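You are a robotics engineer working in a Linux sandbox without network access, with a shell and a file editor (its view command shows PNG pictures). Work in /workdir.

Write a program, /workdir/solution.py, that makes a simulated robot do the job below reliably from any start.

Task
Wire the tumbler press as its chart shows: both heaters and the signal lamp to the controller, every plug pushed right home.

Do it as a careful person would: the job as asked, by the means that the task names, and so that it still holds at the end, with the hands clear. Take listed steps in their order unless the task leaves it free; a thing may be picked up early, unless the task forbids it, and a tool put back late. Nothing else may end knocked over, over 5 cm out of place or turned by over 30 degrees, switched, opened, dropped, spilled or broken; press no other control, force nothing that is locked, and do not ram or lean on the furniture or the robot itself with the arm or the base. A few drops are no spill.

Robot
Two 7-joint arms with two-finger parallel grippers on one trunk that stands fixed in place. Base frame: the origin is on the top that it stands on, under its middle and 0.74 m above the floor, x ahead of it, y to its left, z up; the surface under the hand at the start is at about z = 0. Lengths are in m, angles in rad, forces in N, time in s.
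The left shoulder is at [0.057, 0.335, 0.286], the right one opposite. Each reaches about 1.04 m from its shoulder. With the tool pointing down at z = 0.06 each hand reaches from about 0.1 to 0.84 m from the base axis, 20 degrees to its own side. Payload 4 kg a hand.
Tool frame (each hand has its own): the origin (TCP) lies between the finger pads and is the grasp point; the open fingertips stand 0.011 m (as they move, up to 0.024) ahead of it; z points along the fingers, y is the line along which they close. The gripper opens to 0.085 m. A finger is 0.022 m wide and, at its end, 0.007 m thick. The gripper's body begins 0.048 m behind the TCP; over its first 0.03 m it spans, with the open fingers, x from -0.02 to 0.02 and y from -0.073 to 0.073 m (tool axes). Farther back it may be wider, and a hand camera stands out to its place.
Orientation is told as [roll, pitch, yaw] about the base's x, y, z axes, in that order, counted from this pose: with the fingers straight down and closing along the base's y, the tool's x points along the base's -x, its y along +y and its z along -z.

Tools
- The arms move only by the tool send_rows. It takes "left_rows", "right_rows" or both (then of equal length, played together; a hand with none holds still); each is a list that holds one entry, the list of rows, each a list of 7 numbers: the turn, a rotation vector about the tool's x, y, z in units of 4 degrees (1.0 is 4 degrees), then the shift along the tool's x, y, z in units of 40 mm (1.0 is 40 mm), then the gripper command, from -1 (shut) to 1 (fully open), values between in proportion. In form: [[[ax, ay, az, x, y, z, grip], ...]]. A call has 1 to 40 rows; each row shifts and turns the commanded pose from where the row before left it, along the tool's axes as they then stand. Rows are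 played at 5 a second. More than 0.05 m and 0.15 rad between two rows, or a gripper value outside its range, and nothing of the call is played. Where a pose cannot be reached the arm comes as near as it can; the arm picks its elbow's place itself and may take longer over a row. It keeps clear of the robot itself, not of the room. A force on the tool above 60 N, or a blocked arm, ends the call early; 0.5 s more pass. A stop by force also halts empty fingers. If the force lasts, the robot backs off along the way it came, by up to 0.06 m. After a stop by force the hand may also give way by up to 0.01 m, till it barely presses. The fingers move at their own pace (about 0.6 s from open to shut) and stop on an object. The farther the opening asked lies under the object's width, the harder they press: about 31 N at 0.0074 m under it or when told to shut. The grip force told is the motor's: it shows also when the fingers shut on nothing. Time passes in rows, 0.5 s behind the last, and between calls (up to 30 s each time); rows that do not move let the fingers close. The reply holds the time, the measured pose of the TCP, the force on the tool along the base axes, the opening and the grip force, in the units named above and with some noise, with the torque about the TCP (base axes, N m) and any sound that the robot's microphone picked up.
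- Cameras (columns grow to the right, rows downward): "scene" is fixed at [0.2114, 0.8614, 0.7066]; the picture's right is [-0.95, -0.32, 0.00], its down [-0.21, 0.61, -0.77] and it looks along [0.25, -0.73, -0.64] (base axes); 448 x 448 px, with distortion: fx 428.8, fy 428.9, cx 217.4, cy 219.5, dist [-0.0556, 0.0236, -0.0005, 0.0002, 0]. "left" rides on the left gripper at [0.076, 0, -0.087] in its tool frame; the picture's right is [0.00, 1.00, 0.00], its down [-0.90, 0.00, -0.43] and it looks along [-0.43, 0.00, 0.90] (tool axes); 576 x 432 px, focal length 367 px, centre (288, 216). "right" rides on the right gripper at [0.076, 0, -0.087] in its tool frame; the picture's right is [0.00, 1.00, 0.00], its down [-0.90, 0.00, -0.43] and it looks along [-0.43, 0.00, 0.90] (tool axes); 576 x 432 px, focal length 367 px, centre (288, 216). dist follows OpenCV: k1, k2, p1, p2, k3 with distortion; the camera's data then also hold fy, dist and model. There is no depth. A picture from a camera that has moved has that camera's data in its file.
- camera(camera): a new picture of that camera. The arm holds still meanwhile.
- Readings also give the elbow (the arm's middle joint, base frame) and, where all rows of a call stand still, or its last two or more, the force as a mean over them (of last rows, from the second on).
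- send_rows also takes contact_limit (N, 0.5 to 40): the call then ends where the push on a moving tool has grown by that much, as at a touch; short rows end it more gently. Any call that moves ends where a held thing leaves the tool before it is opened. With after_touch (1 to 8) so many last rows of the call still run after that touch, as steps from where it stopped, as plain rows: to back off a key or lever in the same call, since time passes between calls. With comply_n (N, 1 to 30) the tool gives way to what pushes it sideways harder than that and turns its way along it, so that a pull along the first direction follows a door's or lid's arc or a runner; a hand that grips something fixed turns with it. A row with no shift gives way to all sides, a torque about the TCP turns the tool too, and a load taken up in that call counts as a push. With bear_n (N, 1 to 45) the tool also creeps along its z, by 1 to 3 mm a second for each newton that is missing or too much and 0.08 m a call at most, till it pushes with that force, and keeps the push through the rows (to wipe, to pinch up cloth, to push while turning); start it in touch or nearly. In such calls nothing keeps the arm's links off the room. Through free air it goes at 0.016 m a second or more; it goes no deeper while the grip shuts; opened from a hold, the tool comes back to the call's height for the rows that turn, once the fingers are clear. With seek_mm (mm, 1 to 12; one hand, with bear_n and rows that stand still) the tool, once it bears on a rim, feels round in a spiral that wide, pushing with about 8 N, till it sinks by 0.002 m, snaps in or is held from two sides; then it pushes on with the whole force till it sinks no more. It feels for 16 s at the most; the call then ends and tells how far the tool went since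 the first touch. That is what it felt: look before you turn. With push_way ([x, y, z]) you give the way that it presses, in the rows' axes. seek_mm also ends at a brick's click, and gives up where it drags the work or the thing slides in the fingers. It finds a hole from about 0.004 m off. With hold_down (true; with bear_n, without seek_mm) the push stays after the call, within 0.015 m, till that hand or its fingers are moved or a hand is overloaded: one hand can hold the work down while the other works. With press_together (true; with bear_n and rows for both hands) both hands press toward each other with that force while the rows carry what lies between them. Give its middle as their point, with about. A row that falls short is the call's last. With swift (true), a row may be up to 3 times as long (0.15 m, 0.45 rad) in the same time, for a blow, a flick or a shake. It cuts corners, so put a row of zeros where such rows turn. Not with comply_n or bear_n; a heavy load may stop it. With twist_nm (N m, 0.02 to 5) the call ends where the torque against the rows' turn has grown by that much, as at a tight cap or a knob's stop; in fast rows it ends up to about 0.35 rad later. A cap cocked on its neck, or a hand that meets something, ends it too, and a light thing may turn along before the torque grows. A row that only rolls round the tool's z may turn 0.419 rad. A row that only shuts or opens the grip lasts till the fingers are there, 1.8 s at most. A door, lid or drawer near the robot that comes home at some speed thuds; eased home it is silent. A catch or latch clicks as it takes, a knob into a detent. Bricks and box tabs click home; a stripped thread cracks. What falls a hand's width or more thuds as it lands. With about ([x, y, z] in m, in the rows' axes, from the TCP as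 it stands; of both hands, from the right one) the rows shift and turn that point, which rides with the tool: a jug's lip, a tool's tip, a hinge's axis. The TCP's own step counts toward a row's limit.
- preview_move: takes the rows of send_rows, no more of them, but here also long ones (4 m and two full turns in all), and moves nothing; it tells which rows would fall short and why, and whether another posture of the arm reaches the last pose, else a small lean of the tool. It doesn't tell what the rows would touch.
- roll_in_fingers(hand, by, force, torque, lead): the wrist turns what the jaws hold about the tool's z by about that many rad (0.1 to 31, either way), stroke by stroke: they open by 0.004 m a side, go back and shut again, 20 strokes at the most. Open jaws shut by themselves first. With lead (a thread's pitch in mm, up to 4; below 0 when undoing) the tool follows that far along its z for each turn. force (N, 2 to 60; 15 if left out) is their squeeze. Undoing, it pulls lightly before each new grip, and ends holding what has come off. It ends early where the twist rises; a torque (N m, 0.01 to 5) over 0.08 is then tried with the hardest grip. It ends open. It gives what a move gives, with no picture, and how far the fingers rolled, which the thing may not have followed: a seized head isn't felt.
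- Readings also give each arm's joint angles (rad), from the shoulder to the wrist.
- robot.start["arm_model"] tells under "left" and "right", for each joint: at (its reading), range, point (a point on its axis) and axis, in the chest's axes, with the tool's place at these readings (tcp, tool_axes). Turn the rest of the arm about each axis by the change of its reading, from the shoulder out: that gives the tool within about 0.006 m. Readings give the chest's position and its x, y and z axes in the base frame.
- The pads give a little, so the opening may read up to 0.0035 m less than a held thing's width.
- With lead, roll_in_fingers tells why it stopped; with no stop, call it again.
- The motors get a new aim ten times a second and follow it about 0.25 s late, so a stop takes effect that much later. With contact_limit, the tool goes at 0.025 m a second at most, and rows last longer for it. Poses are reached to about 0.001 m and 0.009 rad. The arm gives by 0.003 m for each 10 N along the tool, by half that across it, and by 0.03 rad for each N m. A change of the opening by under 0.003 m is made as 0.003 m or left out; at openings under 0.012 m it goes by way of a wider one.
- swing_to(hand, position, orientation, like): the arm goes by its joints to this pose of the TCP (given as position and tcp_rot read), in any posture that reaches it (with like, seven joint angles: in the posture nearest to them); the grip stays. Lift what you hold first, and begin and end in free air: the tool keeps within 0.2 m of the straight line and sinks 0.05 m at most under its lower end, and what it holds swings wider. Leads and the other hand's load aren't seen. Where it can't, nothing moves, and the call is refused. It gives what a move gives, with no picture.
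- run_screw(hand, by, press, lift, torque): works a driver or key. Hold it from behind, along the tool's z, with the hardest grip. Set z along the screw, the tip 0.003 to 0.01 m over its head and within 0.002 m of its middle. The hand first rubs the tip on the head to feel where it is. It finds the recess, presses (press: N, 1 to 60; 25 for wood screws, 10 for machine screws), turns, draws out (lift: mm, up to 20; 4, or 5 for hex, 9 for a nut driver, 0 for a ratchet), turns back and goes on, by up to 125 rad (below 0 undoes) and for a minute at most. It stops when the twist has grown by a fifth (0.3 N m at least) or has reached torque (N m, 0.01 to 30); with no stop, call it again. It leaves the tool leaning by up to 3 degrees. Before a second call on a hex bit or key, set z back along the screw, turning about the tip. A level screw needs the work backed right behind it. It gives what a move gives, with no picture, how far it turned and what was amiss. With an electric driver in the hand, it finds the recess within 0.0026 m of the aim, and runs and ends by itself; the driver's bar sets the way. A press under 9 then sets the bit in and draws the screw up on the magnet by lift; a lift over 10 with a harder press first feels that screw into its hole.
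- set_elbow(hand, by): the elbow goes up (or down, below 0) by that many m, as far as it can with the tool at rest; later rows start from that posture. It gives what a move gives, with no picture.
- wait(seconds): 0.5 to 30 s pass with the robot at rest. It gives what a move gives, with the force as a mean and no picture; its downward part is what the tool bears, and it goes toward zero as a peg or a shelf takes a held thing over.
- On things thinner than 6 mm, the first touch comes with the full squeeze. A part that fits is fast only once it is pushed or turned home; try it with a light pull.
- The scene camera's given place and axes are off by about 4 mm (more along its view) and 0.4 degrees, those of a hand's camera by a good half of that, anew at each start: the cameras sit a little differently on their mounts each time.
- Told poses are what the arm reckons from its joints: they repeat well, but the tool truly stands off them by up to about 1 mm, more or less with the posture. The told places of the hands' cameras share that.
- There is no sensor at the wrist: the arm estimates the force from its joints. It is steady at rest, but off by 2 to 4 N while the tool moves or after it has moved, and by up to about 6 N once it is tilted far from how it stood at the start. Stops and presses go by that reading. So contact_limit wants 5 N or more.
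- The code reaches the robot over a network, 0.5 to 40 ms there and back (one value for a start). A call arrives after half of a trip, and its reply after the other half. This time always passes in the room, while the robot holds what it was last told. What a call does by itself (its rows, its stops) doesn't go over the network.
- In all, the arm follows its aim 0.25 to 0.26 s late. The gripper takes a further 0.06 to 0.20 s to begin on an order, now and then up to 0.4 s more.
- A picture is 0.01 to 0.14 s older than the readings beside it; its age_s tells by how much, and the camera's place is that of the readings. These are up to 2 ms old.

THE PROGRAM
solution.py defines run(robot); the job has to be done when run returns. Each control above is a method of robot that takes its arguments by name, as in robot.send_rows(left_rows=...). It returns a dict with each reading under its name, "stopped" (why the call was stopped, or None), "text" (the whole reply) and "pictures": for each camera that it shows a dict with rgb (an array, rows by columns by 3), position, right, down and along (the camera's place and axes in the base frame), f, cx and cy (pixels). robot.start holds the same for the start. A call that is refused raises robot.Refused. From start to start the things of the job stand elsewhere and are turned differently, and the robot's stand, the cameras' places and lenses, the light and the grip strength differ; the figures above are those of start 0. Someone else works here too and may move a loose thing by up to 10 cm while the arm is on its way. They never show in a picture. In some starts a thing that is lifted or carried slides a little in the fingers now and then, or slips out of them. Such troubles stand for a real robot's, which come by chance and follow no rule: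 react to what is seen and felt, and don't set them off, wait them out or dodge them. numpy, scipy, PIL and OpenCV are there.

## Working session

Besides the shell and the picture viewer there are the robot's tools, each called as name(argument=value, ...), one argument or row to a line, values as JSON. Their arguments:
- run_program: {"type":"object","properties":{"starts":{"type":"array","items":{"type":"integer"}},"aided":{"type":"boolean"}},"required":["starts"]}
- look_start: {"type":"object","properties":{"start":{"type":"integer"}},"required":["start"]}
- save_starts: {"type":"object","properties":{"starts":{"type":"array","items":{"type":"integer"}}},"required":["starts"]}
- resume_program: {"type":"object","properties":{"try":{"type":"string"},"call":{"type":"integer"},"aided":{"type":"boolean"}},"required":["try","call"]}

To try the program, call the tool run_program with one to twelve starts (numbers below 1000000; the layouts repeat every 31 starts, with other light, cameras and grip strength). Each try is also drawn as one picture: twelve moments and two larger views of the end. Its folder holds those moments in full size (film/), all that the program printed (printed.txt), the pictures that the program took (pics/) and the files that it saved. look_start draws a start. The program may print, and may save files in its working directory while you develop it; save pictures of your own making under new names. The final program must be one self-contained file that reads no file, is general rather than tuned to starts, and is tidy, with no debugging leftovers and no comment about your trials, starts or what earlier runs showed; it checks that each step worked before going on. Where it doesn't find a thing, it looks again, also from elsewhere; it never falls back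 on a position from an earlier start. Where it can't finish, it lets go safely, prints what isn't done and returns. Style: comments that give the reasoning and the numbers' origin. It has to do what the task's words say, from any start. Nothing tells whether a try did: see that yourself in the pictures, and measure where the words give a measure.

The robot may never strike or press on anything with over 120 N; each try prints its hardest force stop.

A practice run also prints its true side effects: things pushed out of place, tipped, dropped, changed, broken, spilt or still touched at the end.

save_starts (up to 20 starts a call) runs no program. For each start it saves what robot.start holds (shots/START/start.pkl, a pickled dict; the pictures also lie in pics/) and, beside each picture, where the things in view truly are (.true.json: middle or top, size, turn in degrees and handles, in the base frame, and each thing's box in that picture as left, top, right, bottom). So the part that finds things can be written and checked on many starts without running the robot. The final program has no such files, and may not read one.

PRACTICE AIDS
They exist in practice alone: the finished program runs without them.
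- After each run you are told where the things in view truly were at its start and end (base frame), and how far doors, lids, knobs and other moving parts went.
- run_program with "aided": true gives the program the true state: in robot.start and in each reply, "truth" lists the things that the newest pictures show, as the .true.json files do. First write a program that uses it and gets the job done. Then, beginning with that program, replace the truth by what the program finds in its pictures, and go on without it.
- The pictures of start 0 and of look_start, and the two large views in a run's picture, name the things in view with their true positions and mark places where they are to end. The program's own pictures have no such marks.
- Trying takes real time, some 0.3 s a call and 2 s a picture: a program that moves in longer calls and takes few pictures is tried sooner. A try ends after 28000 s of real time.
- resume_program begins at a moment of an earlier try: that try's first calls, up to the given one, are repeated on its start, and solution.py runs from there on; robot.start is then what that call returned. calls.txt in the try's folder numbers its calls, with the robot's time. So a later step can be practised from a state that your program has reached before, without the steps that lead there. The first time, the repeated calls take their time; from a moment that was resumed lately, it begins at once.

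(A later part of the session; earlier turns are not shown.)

View /workdir/tmp/m.png

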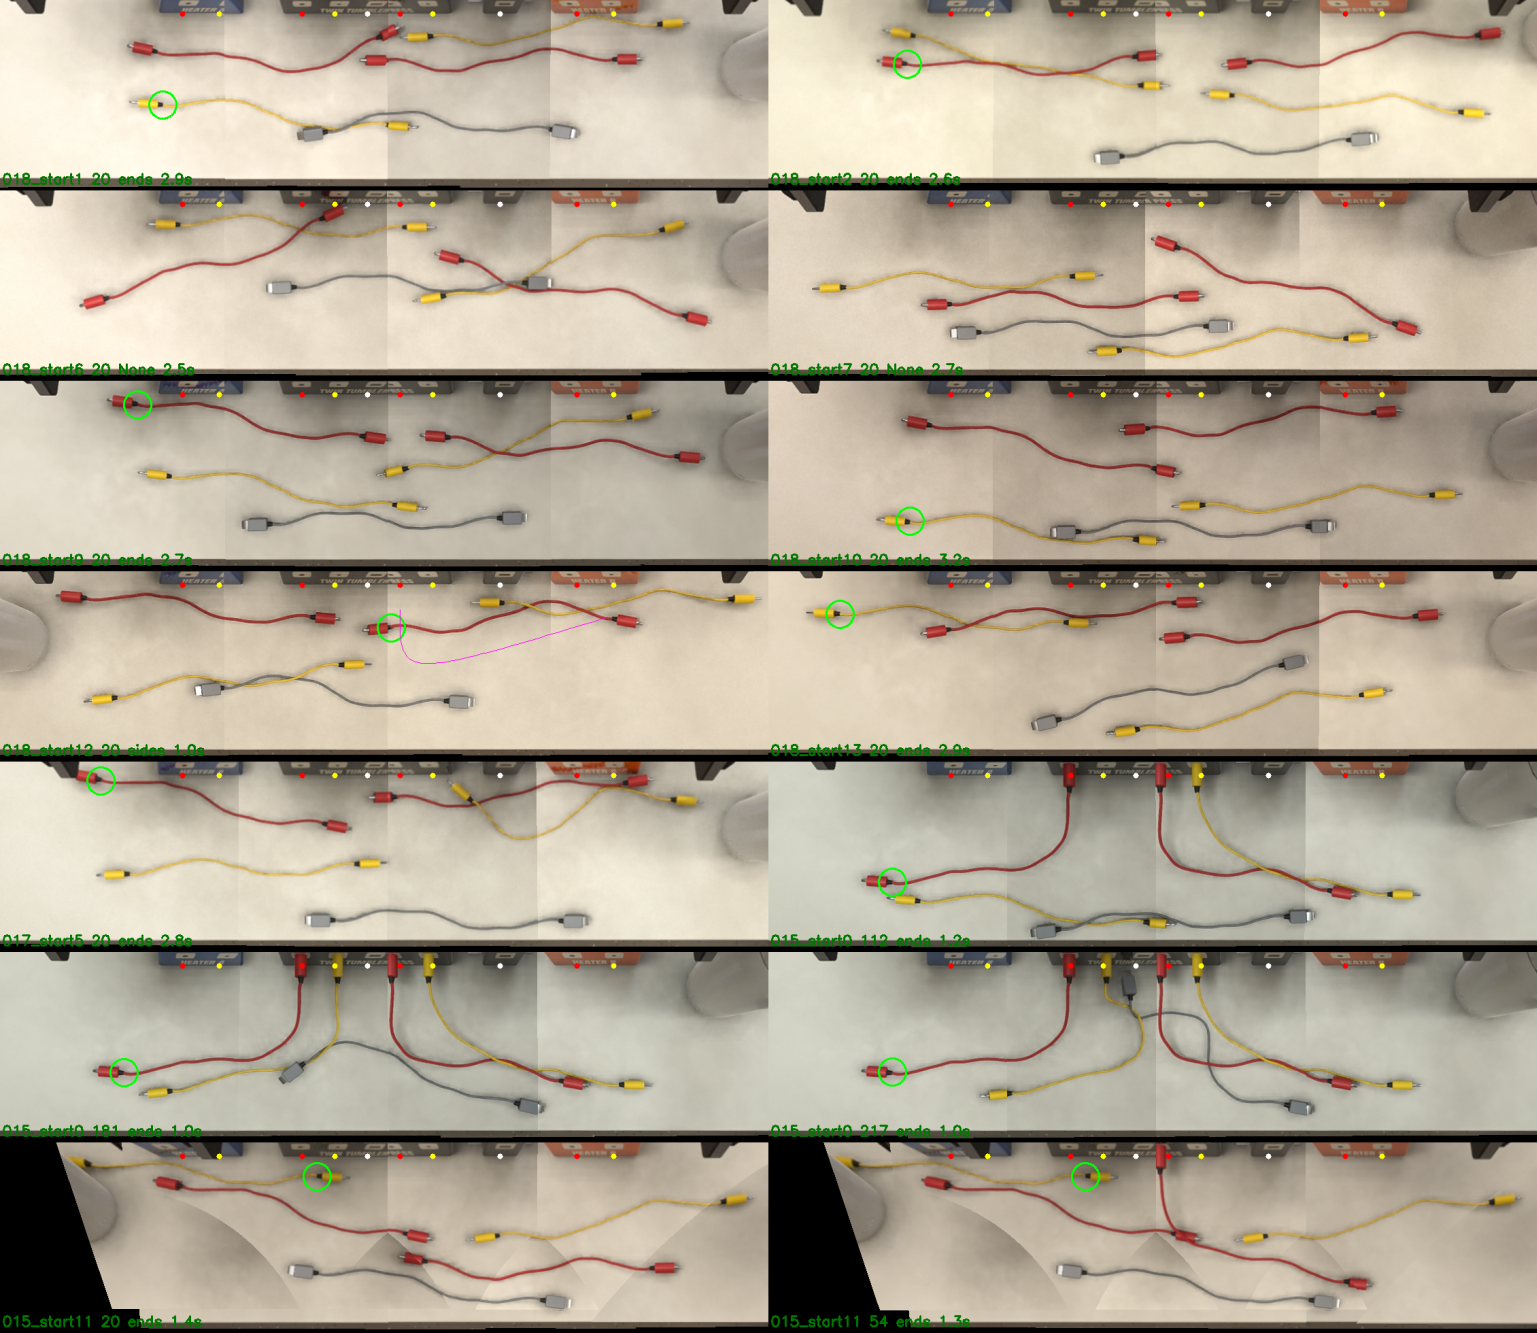

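```bash
cd /workdir; wc -l src/*.py; cat src/p1_core.py
```

```text
  342 src/p1_core.py
  209 src/p2_press.py
  242 src/p3_see.py
   73 src/p4_cables.py
  287 src/p5_plan.py
  149 src/p6_job.py
  313 src/p7_job.py
 1615 total
"""Wire the tumbler press: two heater leads, two probe leads and the lamp lead.

One arm does the work with its own camera; the other is parked aside. The program
finds the press, measures it and the camera's mount together, and then repeats:
survey the table, choose a plug, pick it up, check how it sits in the fingers and
push it home. It ends when a survey shows all ten plugs in their sockets.

Lengths are in m, angles in rad, forces in N. Once the press is found, all places
are in the press frame: the origin lies on the table under the controller's LAMP
socket, x points out of the sockets, y runs from heater A to heater B, z is up.
"""
import itertools
import math
import re
from collections import Counter
from dataclasses import dataclass
from functools import lru_cache

import cv2
import numpy as np
from scipy import ndimage
from scipy.optimize import least_squares, linear_sum_assignment, minimize
from scipy.spatial.transform import Rotation

X, Y, Z = np.eye(3)


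# ---------------------------------------------------------------------------
# The equipment. Its sizes were measured in calibrated hand-camera pictures.
# ---------------------------------------------------------------------------

@dataclass(frozen=True)
class Kind:
    """A sort of lead. Its plugs are round, or else flat and wider than high."""
    name: str
    round: bool
    width: float
    height: float
    pin: float
    pin_width: float
    cable: float


HEAT = Kind("heat", True, 0.0155, 0.0155, 0.010, 0.005, 0.005)      # red
PROBE = Kind("probe", True, 0.0125, 0.0125, 0.014, 0.003, 0.003)    # yellow
LAMP = Kind("lamp", False, 0.018, 0.012, 0.009, 0.012, 0.004)       # grey
KINDS = (HEAT, PROBE, LAMP)
BODY, BOOT = 0.028, 0.008       # lengths of a plug's body and of the black boot behind it
CABLE_LENGTH = 0.335
SOCKET_Z = 0.045


@dataclass(frozen=True)
class Socket:
    """A socket, and the lead that the chart runs to it."""
    name: str
    kind: Kind
    lead: str
    y: float


SOCKETS = (
    Socket("heater A HEAT", HEAT, "heat A", -0.2724),
    Socket("heater A PROBE", PROBE, "probe A", -0.2183),
    Socket("controller HEAT A", HEAT, "heat A", -0.096),
    Socket("controller PROBE A", PROBE, "probe A", -0.048),
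    Socket("controller LAMP", LAMP, "lamp", 0.0),
    Socket("controller HEAT B", HEAT, "heat B", 0.048),
    Socket("controller PROBE B", PROBE, "probe B", 0.096),
    Socket("lamp SIGNAL", LAMP, "lamp", 0.195),
    Socket("heater B HEAT", HEAT, "heat B", 0.3083),
    Socket("heater B PROBE", PROBE, "probe B", 0.3624),
)


def partner(socket):
    """The socket at the other end of the same lead."""
    return next(other for other in SOCKETS if other.lead == socket.lead and other is not socket)


# Boxes as lowest and highest corner: controller, heater bases, lamp base, the
# heaters' levers and the chart. Upright cylinders as x, y, radius and top: the
# two heaters and the lamp's dome.
BOXES = np.array([
    [[-0.110, -0.125, 0], [0, 0.125, 0.080]],
    [[-0.120, -0.305, 0], [0, -0.185, 0.070]],
    [[-0.120, 0.275, 0], [0, 0.395, 0.070]],
    [[-0.052, 0.169, 0], [0, 0.221, 0.070]],
    [[-0.080, -0.205, 0], [-0.040, -0.175, 0.235]],
    [[-0.080, 0.375, 0], [-0.040, 0.405, 0.235]],
    [[-0.150, -0.190, 0], [-0.120, 0.190, 0.310]],
])
CYLINDERS = ((-0.062, -0.245, 0.040, 0.185), (-0.064, 0.335, 0.043, 0.185),
             (-0.026, 0.195, 0.016, 0.125))
TABLE_EDGE = 0.245


# ---------------------------------------------------------------------------
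# Poses and pictures
# ---------------------------------------------------------------------------

class Pose:
    """A rigid placing: p is its origin and the columns of R are its axes."""

    def __init__(self, p=(0, 0, 0), R=np.eye(3)):
        self.p, self.R = np.array(p, float), R

    def __matmul__(self, other):
        if isinstance(other, Pose):
            return Pose(self @ other.p, self.R @ other.R)
        return np.asarray(other) @ self.R.T + self.p

    def inverse(self):
        return Pose(-self.p @ self.R, self.R.T)

    def shifted(self, by):
        return Pose(self.p + by, self.R)

    def angle_to(self, other):
        return Rotation.from_matrix(self.R.T @ other.R).magnitude()

    @property
    def heading(self):
        return math.atan2(self.R[1, 0], self.R[0, 0])


FINGERS_DOWN = np.diag([-1.0, 1.0, -1.0])


def wrap(angle):
    return (angle + math.pi) % (2 * math.pi) - math.pi


def turned(yaw, lift=0.0, roll=0.0):
    """Axes whose x heads along yaw and is raised by lift, rolled about the heading."""
    return Rotation.from_euler("ZXY", [yaw, roll, -lift]).as_matrix()


def hand_axes(yaw, lean=0.0, roll=0.0):
    """Tool axes that face along yaw, the camera behind; lean tips the fingers forward."""
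    return turned(yaw, lean, roll) @ FINGERS_DOWN


class Picture:
    """A picture with its camera's pose. A hand's picture knows the tool's pose too."""

    def __init__(self, data, camera=None, tool=None, opening=None):
        told = np.column_stack([data["right"], data["down"], data["along"]])
        self.camera = camera or Pose(data["position"], told)
        self.tool, self.opening = tool, opening
        self.rgb = np.asarray(data["rgb"])
        self.focal = np.array([data["f"], data.get("fy", data["f"])])
        self.centre = np.array([data["cx"], data["cy"]])
        self.bend = data.get("dist", (0, 0))[:2]    # the tangential terms are negligible

    def project(self, points, camera=None):
        local = (camera or self.camera).inverse() @ points
        flat = local[..., :2] / np.maximum(local[..., 2:], 1e-3)
        if self.bend[0]:
            r2 = np.minimum((flat ** 2).sum(-1, keepdims=True), 1.0)
            flat = flat * (1 + self.bend[0] * r2 + self.bend[1] * r2 ** 2)
        return flat * self.focal + self.centre

    def rays(self):
        """The way that each pixel looks (the hands' lenses do not distort)."""
        pixels = grid(*map(np.arange, self.rgb.shape[:2]))[..., ::-1]
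        flat = (pixels - self.centre) / self.focal
        return np.dstack([flat, np.ones(flat.shape[:2])]) @ self.camera.R.T

    def outline(self, points):
        """The outline of the convex body that the points span."""
        return cv2.convexHull(np.float32(self.project(points)))[:, 0]

    def covered(self, bodies, margin):
        """A mask of the pixels that convex bodies cover, widened by margin pixels."""
        mask = np.zeros(self.rgb.shape[:2], np.uint8)
        for points in bodies:
            cv2.fillConvexPoly(mask, np.int32(np.clip(self.outline(points), -9999, 9999).round()), 1)
        return cv2.dilate(mask, np.ones((2 * margin + 1,) * 2)) > 0


def sample(image, pixels):
    """The image at (column, row) places, interpolated; zero outside."""
    return ndimage.map_coordinates(image, [pixels[..., 1], pixels[..., 0]], order=1)


def grid(*ranges):
    return np.stack(np.meshgrid(*ranges, indexing="ij"), -1)


def ramp(value, zero, one):
    return np.clip((value - zero) / (one - zero), 0, 1)


# ---------------------------------------------------------------------------
# The arm
# ---------------------------------------------------------------------------

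FULLY_OPEN = 0.085
FINGERTIP = 0.0235      # ahead of the TCP, at openings up to 0.035
WRIST = np.array([0, 0, -0.31])
CAMERA_TILT = math.asin(0.4305)
NOMINAL_MOUNT = Pose([0.076, 0, -0.087], np.array([
    [0, -math.cos(CAMERA_TILT), -math.sin(CAMERA_TILT)],
    [1, 0, 0],
    [0, -math.sin(CAMERA_TILT), math.cos(CAMERA_TILT)]]))


def finger_sections(opening):
    """Cross sections (corners, tool frame) of the finger on the +y side, from its tip
    back over the pad and the linkage to the knuckle."""
    tip = np.interp(opening, (0.035, 0.06, FULLY_OPEN), (FINGERTIP, 0.0195, 0.011))
    inner = opening / 2
    knuckle = np.interp(opening, (0, FULLY_OPEN), (0.0635, 0.0745))
    sections = ((tip, 0.011, inner + 0.0075), (tip - 0.018, 0.011, inner + 0.013),
                (tip - 0.048, 0.0135, inner + 0.033), (-0.07, 0.0195, knuckle),
                (-0.09, 0.0195, knuckle - 0.01))
    return np.array([[(x, y, z) for x in (-half, half) for y in (inner, outer)]
                     for z, half, outer in sections])


class Trouble(Exception):
    """A step did not work out; the message says how."""


class Arm:
    """One arm with its camera. It takes and gives poses in self.frame."""

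    def __init__(self, robot, side, readings):
        self.robot, self.side, self.readings = robot, side, readings
        self.sign = 1 if side == "left" else -1
        self.frame = Pose()
        self.mount = NOMINAL_MOUNT
        self.opening = FULLY_OPEN
        self.heard = Counter()

    def call(self, control, **arguments):
        """Use one of the robot's controls, and keep its readings and the sounds it heard."""
        try:
            reply = getattr(self.robot, control)(**arguments)
        except self.robot.Refused as refusal:
            raise Trouble(f"the robot refused: {refusal}") from None
        self.readings.update(reply)
        self.heard.update(re.findall(r"\b(?:snap|pop)\b", reply["text"]))
        return reply

    def read(self, name):
        return self.readings[f"{self.side}_{name}"]

    @property
    def pose(self):
        axes = Rotation.from_euler("xyz", self.read("tcp_rot")).as_matrix() @ FINGERS_DOWN
        return self.frame.inverse() @ Pose(self.read("position"), axes)

    @property
    def force(self):
        return np.array(self.read("force")) @ self.frame.R

    @property
    def shoulder(self):
        return self.frame.inverse() @ [0.057, 0.335 * self.sign, 0.286]

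    @property
    def other_shoulder(self):
        """It stands on a column that rises from the table near the end of the row."""
        return self.frame.inverse() @ [0.057, -0.335 * self.sign, 0.286]

    def angles(self, pose):
        """Yaw, lean and roll. The last joint is at mid-range when the hand faces back
        and outward by 135 degrees, so yaw is counted from there and never winds up."""
        yaw, roll, lift = Rotation.from_matrix(pose.R @ FINGERS_DOWN).as_euler("ZXY")
        middle = self.sign * 0.75 * math.pi - self.frame.heading
        return np.array([middle + wrap(yaw - middle), -lift, roll])

    def between(self, start, way, step=0.04):
        """Poses along straight legs, at most step and 0.13 rad apart (a row's limit is 0.15)."""
        poses = []
        for goal in way:
            a, b = self.angles(start), self.angles(goal)
            count = math.ceil(max(np.linalg.norm(goal.p - start.p) / step,
                                  (abs(b - a)[0] + np.linalg.norm((b - a)[1:])) / 0.13, 1))
            for t in np.arange(1, count + 1) / count:
                poses.append(Pose(start.p + t * (goal.p - start.p), hand_axes(*a + t * (b - a))))
            start = goal
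        return poses

    def row(self, step=Pose()):
        turn = Rotation.from_matrix(step.R).as_rotvec() / math.radians(4)
        return [float(v) for v in (*turn, *step.p / 0.04, 2 * self.opening / FULLY_OPEN - 1)]

    def rows(self, way, step=0.04):
        poses = [self.pose] + self.between(self.pose, way, step)
        return [self.row(a.inverse() @ b) for a, b in zip(poses, poses[1:])]

    def play(self, rows, **options):
        """Play rows; returns why they were stopped, or None."""
        for first in range(0, len(rows), 40):
            reply = self.call("send_rows", **{f"{self.side}_rows": [rows[first:first + 40]]}, **options)
            if reply["stopped"] or "out of reach" in reply["text"]:
                return reply["stopped"] or "out of reach"
        return None

    def move(self, *way, step=0.04, **options):
        return self.play(self.rows(way, step), **options)

    def go(self, *way, step=0.04):
        """Move through free air. The last, still row lets the arm come to rest."""
        stopped = self.play(self.rows(way, step) + [self.row()])
        if stopped:
            raise Trouble(f"the arm was stopped: {stopped}")

    def swing(self, goal):
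        """Go by the joints to a pose that faces the press, and arrive with the elbow up and
        all joints far from their ends. Rows alone may leave the shoulder turned right round."""
        wrist = (goal @ WRIST - self.shoulder) @ self.frame.R.T
        goal = self.frame @ goal
        self.call("swing_to", hand=self.side, position=goal.p.tolist(),
                  orientation=Rotation.from_matrix(goal.R @ FINGERS_DOWN).as_euler("xyz").tolist(),
                  like=[math.atan2(wrist[1], wrist[0]), 0.5, 0, 1.3, 0, 1.3, 0])

    def settle(self, goal, within=0.0004):
        """Work off what the joints' friction has left of the way to goal."""
        for _ in range(4):
            if np.linalg.norm(self.pose.p - goal.p) < within and self.pose.angle_to(goal) < 0.012:
                return
            self.go(goal)
        if np.linalg.norm(self.pose.p - goal.p) > 0.002 or self.pose.angle_to(goal) > 0.03:
            raise Trouble("the arm cannot reach the pose")

    def grip(self, opening):
        self.opening = opening
        self.play([self.row()] * 3)
        return self.read("grip_width")

    def viewpoint(self, place, yaw, lean):
        """The tool pose that puts the camera at place."""
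        axes = hand_axes(yaw, lean)
        return Pose(np.array(place) - axes @ self.mount.p, axes)

    def picture(self):
        data = self.call("camera", camera=self.side)["pictures"][self.side]
        return Picture(data, self.pose @ self.mount, self.pose, self.read("grip_width"))
```

```bash
cd /workdir; cat src/p5_plan.py src/p6_job.py
```

```text
# ---------------------------------------------------------------------------
# Where the hand has room
# ---------------------------------------------------------------------------

HOVER = 0.035       # the hand comes straight down on things from this height


@lru_cache(maxsize=None)
def hand_points(opening):
    """Points on the hand's outside, a few millimetres apart along the fingers (tool frame)."""
    sections = finger_sections(opening)
    finger = np.concatenate([np.linspace(a, b, 5) for a, b in zip(sections, sections[1:])])
    finger = np.concatenate([finger, (finger[:, :2] + finger[:, 2:]) / 2], 1).reshape(-1, 3)
    wrist = [(radius * math.cos(a), radius * math.sin(a), z) for a in np.arange(12) * math.pi / 6
             for z, radius in ((-0.085, 0.04), (-0.115, 0.04), (-0.15, 0.047), (-0.2, 0.047),
                               (-0.25, 0.047), (-0.31, 0.055))]
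    # The box at the gripper's front, the camera behind it and the wrist's vision module.
    boxes = (((-0.056, -0.017, -0.115), (-0.03, 0.017, -0.073)),
             ((0.07, -0.025, -0.115), (0.105, 0.025, -0.075)),
             ((0.04, -0.047, -0.16), (0.085, 0.047, -0.125)))
    fittings = [grid(*np.linspace(low, high, 3).T).reshape(-1, 3) for low, high in boxes]
    return np.concatenate([finger, finger * [1, -1, 1], wrist, *fittings])


class Room:
    """Tells whether the arm can hold a pose without touching the press or seated plugs."""

    def __init__(self, arm, seated):
        self.arm, self.shoulder = arm, arm.shoulder
        # A seated plug counts with its boot and the first, stiff bit of cable.
        plugs = [[[0, s.y - s.kind.width / 2, SOCKET_Z - 0.008],
                  [BODY + BOOT + 0.008, s.y + s.kind.width / 2, SOCKET_Z + 0.008]] for s in seated]
        self.boxes = np.concatenate([BOXES, np.reshape(plugs, (-1, 2, 3))])
        self.cylinders = np.array([*CYLINDERS, (*arm.other_shoulder[:2], 0.056, 0.4)])

    def clearance(self, points):
        points = points[:, None]
        outside = np.maximum(np.maximum(self.boxes[:, 0] - points, points - self.boxes[:, 1]), 0)
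        radial = np.linalg.norm(points[..., :2] - self.cylinders[:, :2], axis=-1) - self.cylinders[:, 2]
        above = points[..., 2] - self.cylinders[:, 3]
        return min(np.linalg.norm(outside, axis=-1).min(),
                   np.hypot(np.maximum(radial, 0), np.maximum(above, 0)).min())

    def reaches(self, tool):
        """The wrist, 0.31 behind the TCP, gets 0.735 from the shoulder with the elbow
        straight. The last joint is at zero when the hand faces the shoulder; it turns
        3.05 either way, of which the elbow's posture may use up some."""
        x, y, z = tool @ WRIST - self.shoulder
        return math.hypot(x, y, z) < 0.715 and abs(self.arm.angles(tool)[0] - math.pi - math.atan2(y, x)) < 2.5

    def free(self, tool, opening, margin=0.004):
        return self.clearance(tool @ hand_points(round(opening, 3))) > margin

    def allows(self, tool, opening, margin=0.004):
        return self.reaches(tool) and self.free(tool, opening, margin)

    def admits(self, tool, opening, margin=0.004):
        """The hand can also come down on the pose from above."""
        return self.allows(tool, opening, margin) and self.allows(tool.shifted(HOVER * Z), opening, margin)

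    def route(self, goal, level):
        """A way to goal with the TCP no lower than level in between: the first that keeps
        clear, of ways that lead ever farther from the press and the column, and higher."""
        start = self.arm.pose
        opening = max(self.arm.opening, self.arm.read("grip_width"))
        for up, out, inward in itertools.product((0, 0.06, 0.15, 0.3), (-1, 0.08, 0.11, 0.14), (0, 0.06)):
            ends = [Pose([*pose.p[:2], max(pose.p[2], level + up)], pose.R) for pose in (start, goal)]
            middle = [Pose(np.maximum(pose.p, [out, -1, 0]) - inward * np.sign(pose.p[1]) * Y, pose.R)
                      for pose in ends]
            way = [ends[0], *middle, ends[1], goal]
            way = [b for a, b in zip([start] + way, way)
                   if b is goal or np.linalg.norm(a.p - b.p) > 0.002 or a.angle_to(b) > 0.01]
            if all(self.free(pose, opening, 0.01 if min(np.linalg.norm(pose.p[:2] - end.p[:2])
                                                        for end in ends) > 0.025 else 0.001)
                   for pose in self.arm.between(start, way, 0.015)):
                return way
        raise Trouble("there is no free way for the hand")


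# ---------------------------------------------------------------------------
# Ways to take a plug, and poses to push it in or lay it down
# ---------------------------------------------------------------------------

SIDE_PLAY = 0.009       # the jaws' opening beyond the plug's width
END_OPENING = 0.039
PINCH_OPENING = 0.017
STAGE = 0.085           # a held plug is checked this far before its seat, over the table
DIVIDE = -0.024         # between the sockets of heater A's leads and all the others


@dataclass
class Grip:
    """A way to take hold. A plug is pushed in held deep by its "sides". One that lies
    too near the press or among cables for that is first moved to a clear place: by the
    very "tips" of the fingers, by its "ends", or dragged by its "cable".

    tool is the hand's pose in the plug's frame; for a drag, in the press frame. Costs
    are a rough count of risk: 0 for a sound grip in the open, over 10 for a desperate one.
    """
    by: str
    tool: Pose
    opening: float
    cost: float
    pull: np.ndarray = None


def held_pose(ahead, down, lean):
    """The pose, in the tool frame, of a plug that the pads hold by its sides."""
    return Pose([-ahead, 0, down], hand_axes(0, lean).T)


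def fingertips_at(place, lowest, axes, opening):
    """The tool pose with the middle between the fingertips over place and the lowest
    corner of a tip at the height lowest."""
    corners = finger_sections(opening)[0]
    drop = (np.concatenate([corners, corners * [1, -1, 1]]) @ axes.T)[:, 2].min()
    middle = axes @ [0, 0, corners[0, 2]]
    return Pose([place[0] - middle[0], place[1] - middle[1], lowest - drop], axes)


def patch(along, across):
    """Points, 1 mm apart, of a rectangle and its mirror image on the plug's other side."""
    one = grid(np.arange(*along, 0.001), np.arange(*across, 0.001), [0.0]).reshape(-1, 3)
    return np.concatenate([one, one * [1, -1, 1]])


def seat(room, socket, held):
    """The tool pose with the held plug right home, or None if the arm cannot do it.
    A round plug may be rolled, which brings the wrist nearer to the shoulder."""
    opening = socket.kind.width + SIDE_PLAY
    for roll in (0, 0.17, -0.17, 0.35, -0.35, 0.5, -0.5) if socket.kind.round else (0,):
        tool = seated_pose(socket) @ Pose(R=turned(0, 0, roll)) @ held.inverse()
        if (room.allows(tool, opening, 0.002) and room.reaches(tool.shifted(STAGE * X))
                and (tool @ hand_points(round(opening, 3)))[:, 2].min() > 0.015):
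            return tool
    return None


def covering(clutter, plug):
    """The cost of what lies across a plug's body: it would be pinched along with it."""
    over = on_plan(clutter, plug.pose @ patch((-0.013, 0.0135), (0, plug.kind.width / 2 - 0.001)))
    return 12 * ramp((over > 0).mean(), 0.03, 0.08)


def side_grip(room, clutter, socket, plug):
    """The best grip on the plug's sides from which it can be pushed in, or None."""
    kind = plug.kind
    opening = kind.width + SIDE_PLAY
    swept = on_plan(clutter, plug.pose @ patch((-0.014, 0.0105), (kind.width / 2, opening / 2 + 0.009)))
    by, lowest, cost = "sides", 0.0013, covering(clutter, plug)
    if (swept > 0).sum() > 6:
        # The tips can stay above a cable if they still get under the plug's widest line.
        beside = np.sort(swept)[-5]
        if beside + 0.0007 < (kind.height / 2 - 0.0015 if kind.round else 0.007):
            by, lowest, cost = "tips", beside + 0.0007, cost + 3
        else:
            cost += 9 if beside < 0.006 else 14
    # Upright fingers hold best; a lean clears the heaters and, like a roll, adds reach.
    rolls = (0, 0.12, -0.12) if kind.round and by == "sides" else (0,)
    ways = itertools.product((0.1, 0.2, 0.29, 0.38, 0.47, 0.56), rolls)
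    for lean, roll in sorted(ways, key=lambda way: way[0] + 2 * abs(way[1])):
        # The pads end 5 mm short of the body's front, so that they stay off the press.
        tool = fingertips_at((-0.002, 0), lowest - 0.004 * abs(roll) - kind.height / 2,
                             hand_axes(0, lean, roll), opening)
        if room.admits(plug.pose @ tool, opening) and seat(room, socket, as_gripped(tool.inverse())):
            return Grip(by, tool, opening, cost + 8 * abs(roll) + 4 * max(lean - 0.3, 0))
    return None


def as_gripped(plug_in_tool):
    """Closing pads centre a plug and turn it parallel to themselves."""
    (x, _, z), axis = plug_in_tool.p, plug_in_tool.R[:, 0]
    return held_pose(-x, z, math.atan2(axis[2], -axis[0]))


def end_grip(room, clutter, plug):
    """The best grip on the plug's end faces, just over its pin and its boot, or None."""
    under_tips = on_plan(clutter, plug.pose @ patch((-0.028, 0.028), (0, 0.012)))
    cost = 4 + covering(clutter, plug) + 8 * ((under_tips > 0.006).sum() > 6)
    ways = itertools.product((1, -1), (0.1, 0.22, 0.34, 0.46, 0.58, -0.1, -0.3, -0.45),
                             (0, 0.005, -0.005))
    for side, lean, aside in sorted(ways, key=lambda way: abs(way[1] - 0.05) + 60 * abs(way[2])
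                                    + 0.2 * way[0] * -plug.pose.R[1, 0]):
        tool = fingertips_at((0, aside), 0.001 - 0.011 * abs(lean),
                             hand_axes(side * math.pi / 2, lean), END_OPENING)
        if room.admits(plug.pose @ tool, END_OPENING, 0.002):
            return Grip("ends", tool, END_OPENING, cost)
    return None


def crowding(clutter):
    """In plan, from 0 where a plug would lie clear to about 1 among other things."""
    return 2 * cv2.GaussianBlur(cv2.dilate(np.float32(clutter > 0), np.ones((5, 5))), (0, 0), 11)


def astray(socket, y):
    """How far y lies over among the other group's leads.

    The spans of heater A's two leads overlap, and so do those of the other three. Within a
    group, leads may be hooked round each other and still reach; across the groups they cannot.
    """
    return (y - DIVIDE) * np.sign(DIVIDE - socket.y)


def anchor(socket):
    """Where the cable of a seated plug begins to bend, in plan."""
    return np.array([BODY + BOOT + 0.015, socket.y])


def cable_drag(room, clutter, socket, course, caught, tethered):
    """The best way to pinch the cable and drag the plug to a clear place, or None.
    The pinch is beyond link number caught, so that the plug slides out from under there."""
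    crowd = crowding(clutter)
    headings = np.arange(20) * math.pi / 10
    lengths = np.arange(1, 25)[:, None] * 0.01
    pulls = lengths[..., None] * np.column_stack([np.cos(headings), np.sin(headings)])
    body = course[0] + (course[0] - course[1]) * (BOOT + BODY / 2) / LINK
    options = []
    for link in range(max(4, caught + 6), len(course) - (28 if tethered else 4), 2):
        along = course[link + 2] - course[link - 2]
        spot = Pose([*course[link], 0], turned(math.atan2(along[1], along[0])))
        if (on_plan(clutter, spot @ patch((-0.013, 0.013), (0, PINCH_OPENING / 2 + 0.01))) > 0).sum() > 4:
            continue
        # Each piece of a dragged cable follows the one before it.
        chain = np.vstack([course[link::-3], body])
        gaps = np.linalg.norm(np.diff(chain, axis=0), axis=1)
        chain, places = np.repeat(chain[:, None], len(headings), 1), []
        ends = course[link] + pulls
        for end in ends:
            chain[0] = end
            for i, gap in enumerate(gaps):
                trail = chain[i + 1] - chain[i]
                chain[i + 1] = chain[i] + trail * np.minimum(gap / np.linalg.norm(trail, axis=1), 1)[:, None]
            places.append(chain[-1].copy())
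        places = np.array(places)
        x, y = places[..., 0], places[..., 1]
        moved = np.linalg.norm(places - body, axis=-1)
        cost = (4 + 6 * on_plan(crowd, places) + 100 * np.maximum(abs(x - 0.135) - 0.06, 0)
                + 150 * np.maximum(0.035 + (caught > 0) * (caught * LINK + 0.03) - moved, 0)
                + 50 * np.maximum(astray(socket, y) + 0.03, 0) + 3 * abs(y - socket.y)
                + 5 * lengths + 5 * link * LINK + 0.6 * np.cumsum(on_plan(crowd, ends), axis=0))
        cost[ends[..., 0] > TABLE_EDGE - 0.025] = np.inf
        if tethered:
            cost[np.linalg.norm(ends - anchor(partner(socket)), axis=-1)
                 > CABLE_LENGTH - link * LINK - 0.035] = np.inf
        options += [(cost.flat[i], spot, np.r_[pulls.reshape(-1, 2)[i], 0]) for i in np.argsort(cost, None)[:12]]
    for cost, spot, pull in sorted(options, key=lambda option: option[0]):
        for lean, turn in itertools.product((0, 0.15, -0.15), (math.pi, 0)) if cost < 25 else ():
            tool = spot @ fingertips_at((0, 0), 0, hand_axes(turn, lean), PINCH_OPENING)
            if all(room.admits(tool.shifted(t * pull), PINCH_OPENING) for t in (0, 1, 0.33, 0.67)):
                return Grip("cable", tool, PINCH_OPENING, cost, pull)
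    return None


def bow(socket, far_end):
    """How a cable will lie once its plug is seated: straight out, then round to its far end."""
    t = np.linspace(0, 1, 50)[:, None]
    for depth in np.arange(0.14, 0.3, 0.01):
        line = (1 - t) ** 3 * [BODY + BOOT, socket.y] + 3 * t * (1 - t) * [depth, socket.y] + t ** 3 * far_end
        if np.linalg.norm(np.diff(line, axis=0), axis=1).sum() > CABLE_LENGTH - 0.02:
            break
    return line


def landing(room, clutter, socket, now, held, opening, tethered):
    """A clear place near now (the plug's pose) from which a side grip works: the tool's
    pose with the plug lying there, or None."""
    kind = socket.kind
    places = grid(np.arange(0.07, TABLE_EDGE - 0.04, 0.008), np.arange(-0.14, 0.141, 0.008) + now.p[1],
                  [kind.height / 2]).reshape(-1, 3)
    cost = (1.5 * on_plan(crowding(clutter), places) + 2 * np.linalg.norm((places - now.p)[:, :2], axis=1)
            + abs(places[:, 1] - socket.y) + 3 * np.maximum(astray(socket, places[:, 1]) + 0.02, 0))
    if tethered:
        cost[np.linalg.norm(places[:, :2] - anchor(partner(socket)), axis=1) > CABLE_LENGTH - 0.04] = np.inf
    # Turn the plug as little as possible, toward the press, so that its cable stays calm.
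    to_press = wrap(math.pi - now.heading)
    headings = [now.heading + math.copysign(turn, to_press) for turn in (0, 0.4, 0.8, 1.2, 1.7)]
    for i in np.argsort(cost)[:250]:
        for heading in headings if np.isfinite(cost[i]) else ():
            plug = Plug(kind, Pose(places[i] - 0.008 * X, turned(heading)))
            tool = plug.pose.shifted(0.008 * X) @ held.inverse()
            # It may come to rest a little nearer to the press than it is put.
            if room.admits(tool, opening, 0.008) and side_grip(room, clutter, socket, plug):
                return tool
    return None


# ---------------------------------------------------------------------------
# What lies where, and what to do next
# ---------------------------------------------------------------------------

class Layout:
    """What is known of the plugs and cables. Each plug goes by the socket that it is for."""

    def __init__(self, arm):
        self.arm = arm
        self.seated = set()
        self.loose = {}
        self.courses = {}
        self.cables = None
        self.tries = Counter()
        # Leads of one colour are alike, so a plug is known by where it was last. At first
        # each lead lies stretched out before its two sockets, its pins pointing outward.
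        self.last_seen = {}
        for socket in SOCKETS:
            side = np.sign(socket.y - partner(socket).y)
            self.last_seen[socket] = Pose([0.12, socket.y + 0.1 * side, 0], turned(side * math.pi / 2))

    @property
    def room(self):
        return Room(self.arm, self.seated)

    def update(self, looks):
        """Take in a survey's views and the plugs found in each."""
        self.cables = Cables(looks)
        sightings = [(plug.fit - 0.6 * np.linalg.norm((plug.pose.p - view.picture.camera.p)[:2]), plug)
                     for view, plugs in looks for plug in plugs]
        courses = {}
        for _, plug in sorted(sightings, key=lambda sighting: -sighting[0]):
            if all(other.kind is not plug.kind or np.linalg.norm(other.pose.p - plug.pose.p) > 0.014
                   for other in courses):
                courses[plug] = self.cables.follow(plug)
        self.last_seen.update({socket: seated_pose(socket) for socket in self.seated})
        self.loose = {}
        for kind in KINDS:
            sockets = [s for s in SOCKETS if s.kind is kind and s not in self.seated]
            found = [plug for plug in courses if plug.kind is kind]
            cost = np.reshape([self.mismatch(s, plug, courses[plug]) for s in sockets for plug in found],
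                              (len(sockets), len(found)))
            for i, j in zip(*linear_sum_assignment(cost)):
                self.loose[sockets[i]] = found[j]
        self.last_seen.update({socket: plug.pose for socket, plug in self.loose.items()})
        self.courses = {socket: courses[plug] for socket, plug in self.loose.items()}
        for socket in self.seated:
            if partner(socket) not in self.loose:
                self.courses[socket] = self.cables.follow(Plug(socket.kind, seated_pose(socket)))
        # A plug that is seen nowhere can still be pulled into view by its cable.
        for socket in SOCKETS:
            if socket not in self.courses and partner(socket) in self.courses:
                self.courses[socket] = self.courses[partner(socket)][::-1]
        dbg_plugs(self, list(courses))  # DEV

    def mismatch(self, socket, plug, course):
        """How unlike a plug is to the one for this socket, as a distance. Being turned right
        round weighs 0.3 m, a poor fit up to half that; its cable should lead to the partner."""
        last = self.last_seen[socket]
        return (np.linalg.norm(plug.pose.p - last.p) + 0.1 * abs(wrap(plug.pose.heading - last.heading))
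                + 0.6 * max(0.7 - plug.fit, 0)
                + 0.7 * np.linalg.norm(course[-1] - self.last_seen[partner(socket)].p[:2]))

    def clutter(self, socket, links=15):
        """In plan, the height of all that lies about, but for this plug and its cable's first links."""
        cables = {kind: np.uint8(colour > 0.6) for kind, colour in self.cables.colour.items()}
        cv2.polylines(cables[socket.kind], [np.int32(plan_cells(self.courses[socket][:links]).round())],
                      False, 0, round(socket.kind.cable / PLAN_PIXEL) + 6)
        height = np.max([kind.cable * cables[kind] for kind in KINDS], axis=0)
        for other, plug in self.loose.items():
            for part in ("body", "boot", "pin") if other is not socket else ("body",):
                points = plug.pose @ PARTS[plug.kind, part]
                area = cv2.fillConvexPoly(np.zeros_like(cables[plug.kind]),
                                          cv2.convexHull(np.int32(plan_cells(points).round())), 1) > 0
                if other is socket:
                    # A cable of its own colour does not show on the body, only where it arrives.
                    height[area & (cv2.dilate(cables[plug.kind], np.ones((11, 11))) > 0)] = plug.kind.cable
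                else:
                    height[area] = points[:, 2].max()
        return height

    def lying_on(self, socket):
        """The other leads that lie on this plug's cable, each with the last link that it crosses.
        The cable's far end stays put when the plug is carried, so it does not count."""
        course, found = self.courses[socket][:60], {}
        hidden = self.cables.beneath(socket.kind, course)
        for other, theirs in self.courses.items():
            their_hidden = theirs[self.cables.beneath(other.kind, theirs)]
            for link in crossings(course, theirs) if other.lead != socket.lead else ():
                on_top = (not hidden[max(link - 2, 0):link + 4].any()
                          and (np.linalg.norm(their_hidden - course[link], axis=1) < 0.012).any())
                if not on_top:
                    found[other] = max(link + 1, found.get(other, 0))
        return found

    def direct_grips(self, socket, room):
        clutter, plug = self.clutter(socket), self.loose[socket]
        return [grip for grip in (side_grip(room, clutter, socket, plug), end_grip(room, clutter, plug)) if grip]

    def harm(self, socket, within_reach):
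        """What seating this plug would do to those still loose: its cable may fall on
        them or fence them in, and the plug itself may keep the hand from them."""
        line = bow(socket, self.courses[socket][-1])
        then = Room(self.arm, self.seated | {socket})
        harm = 0
        for other, plug in self.loose.items():
            if other.lead != socket.lead:
                harm += 5 * ramp(np.linalg.norm(line - plug.pose.p[:2], axis=1).min(), 0.045, 0.02)
                harm += 8 * (astray(socket, other.y) > 0 and len(crossings(line, self.courses[other])) > 0)
            if (other is not socket and other in within_reach
                    and np.linalg.norm(plug.pose.p - [0.02, socket.y, 0]) < 0.13):
                harm += 12 * (not self.direct_grips(other, then))
        return harm

    def choose(self):
        """The socket to work on next and the way to take hold, or None if there is no way."""
        room = self.room
        direct = {socket: self.direct_grips(socket, room) for socket in self.loose}
        within_reach = {socket for socket, grips in direct.items() if grips}
        options = []
        for socket in (s for s in SOCKETS if s in self.courses and s not in self.seated):
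            on_it = self.lying_on(socket)
            # Carried back over a lead that lies on its cable, a plug would hook the two together.
            caught = max((link for other, link in on_it.items() if astray(socket, other.y) > 0), default=0)
            grips = direct.get(socket, [])
            for grip in grips:
                grip.cost += (12 * (caught > 0) + any(other in self.loose for other in on_it)
                              + 2.5 * self.tries[socket, grip.by])
            sound = any(grip.by == "sides" and grip.cost < 4 for grip in grips)
            x, y = self.courses[socket][0]
            if sound:
                grips = [grip for grip in grips if grip.by == "sides"]
            if not sound or astray(socket, y) > 0:
                drag = cable_drag(room, self.clutter(socket, None), socket, self.courses[socket],
                                  caught, partner(socket) in self.seated)
                if drag:
                    drag.cost += 2.5 * self.tries[socket, "cable"] + 6 * (socket not in self.loose)
                    grips.append(drag)
            for grip in grips:
                # Work from the press outward, and from the crowded middle toward the ends.
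                cost = grip.cost + 12 * x + 8 * ramp(abs(y - 0.03), 0.05, 0.35)
                if grip.by == "sides":
                    cost += self.harm(socket, within_reach)
                if self.tries[socket, grip.by] < 5:
                    options.append((cost, socket, grip))
        dbg("options", " ".join(f"{tag(s)}{g.by[0].upper()}{g.cost:.0f}/{c:.1f}" for c, s, g in sorted(options, key=lambda o: o[0])))  # DEV
        return min(options, key=lambda option: option[0])[1:] if options else None
```

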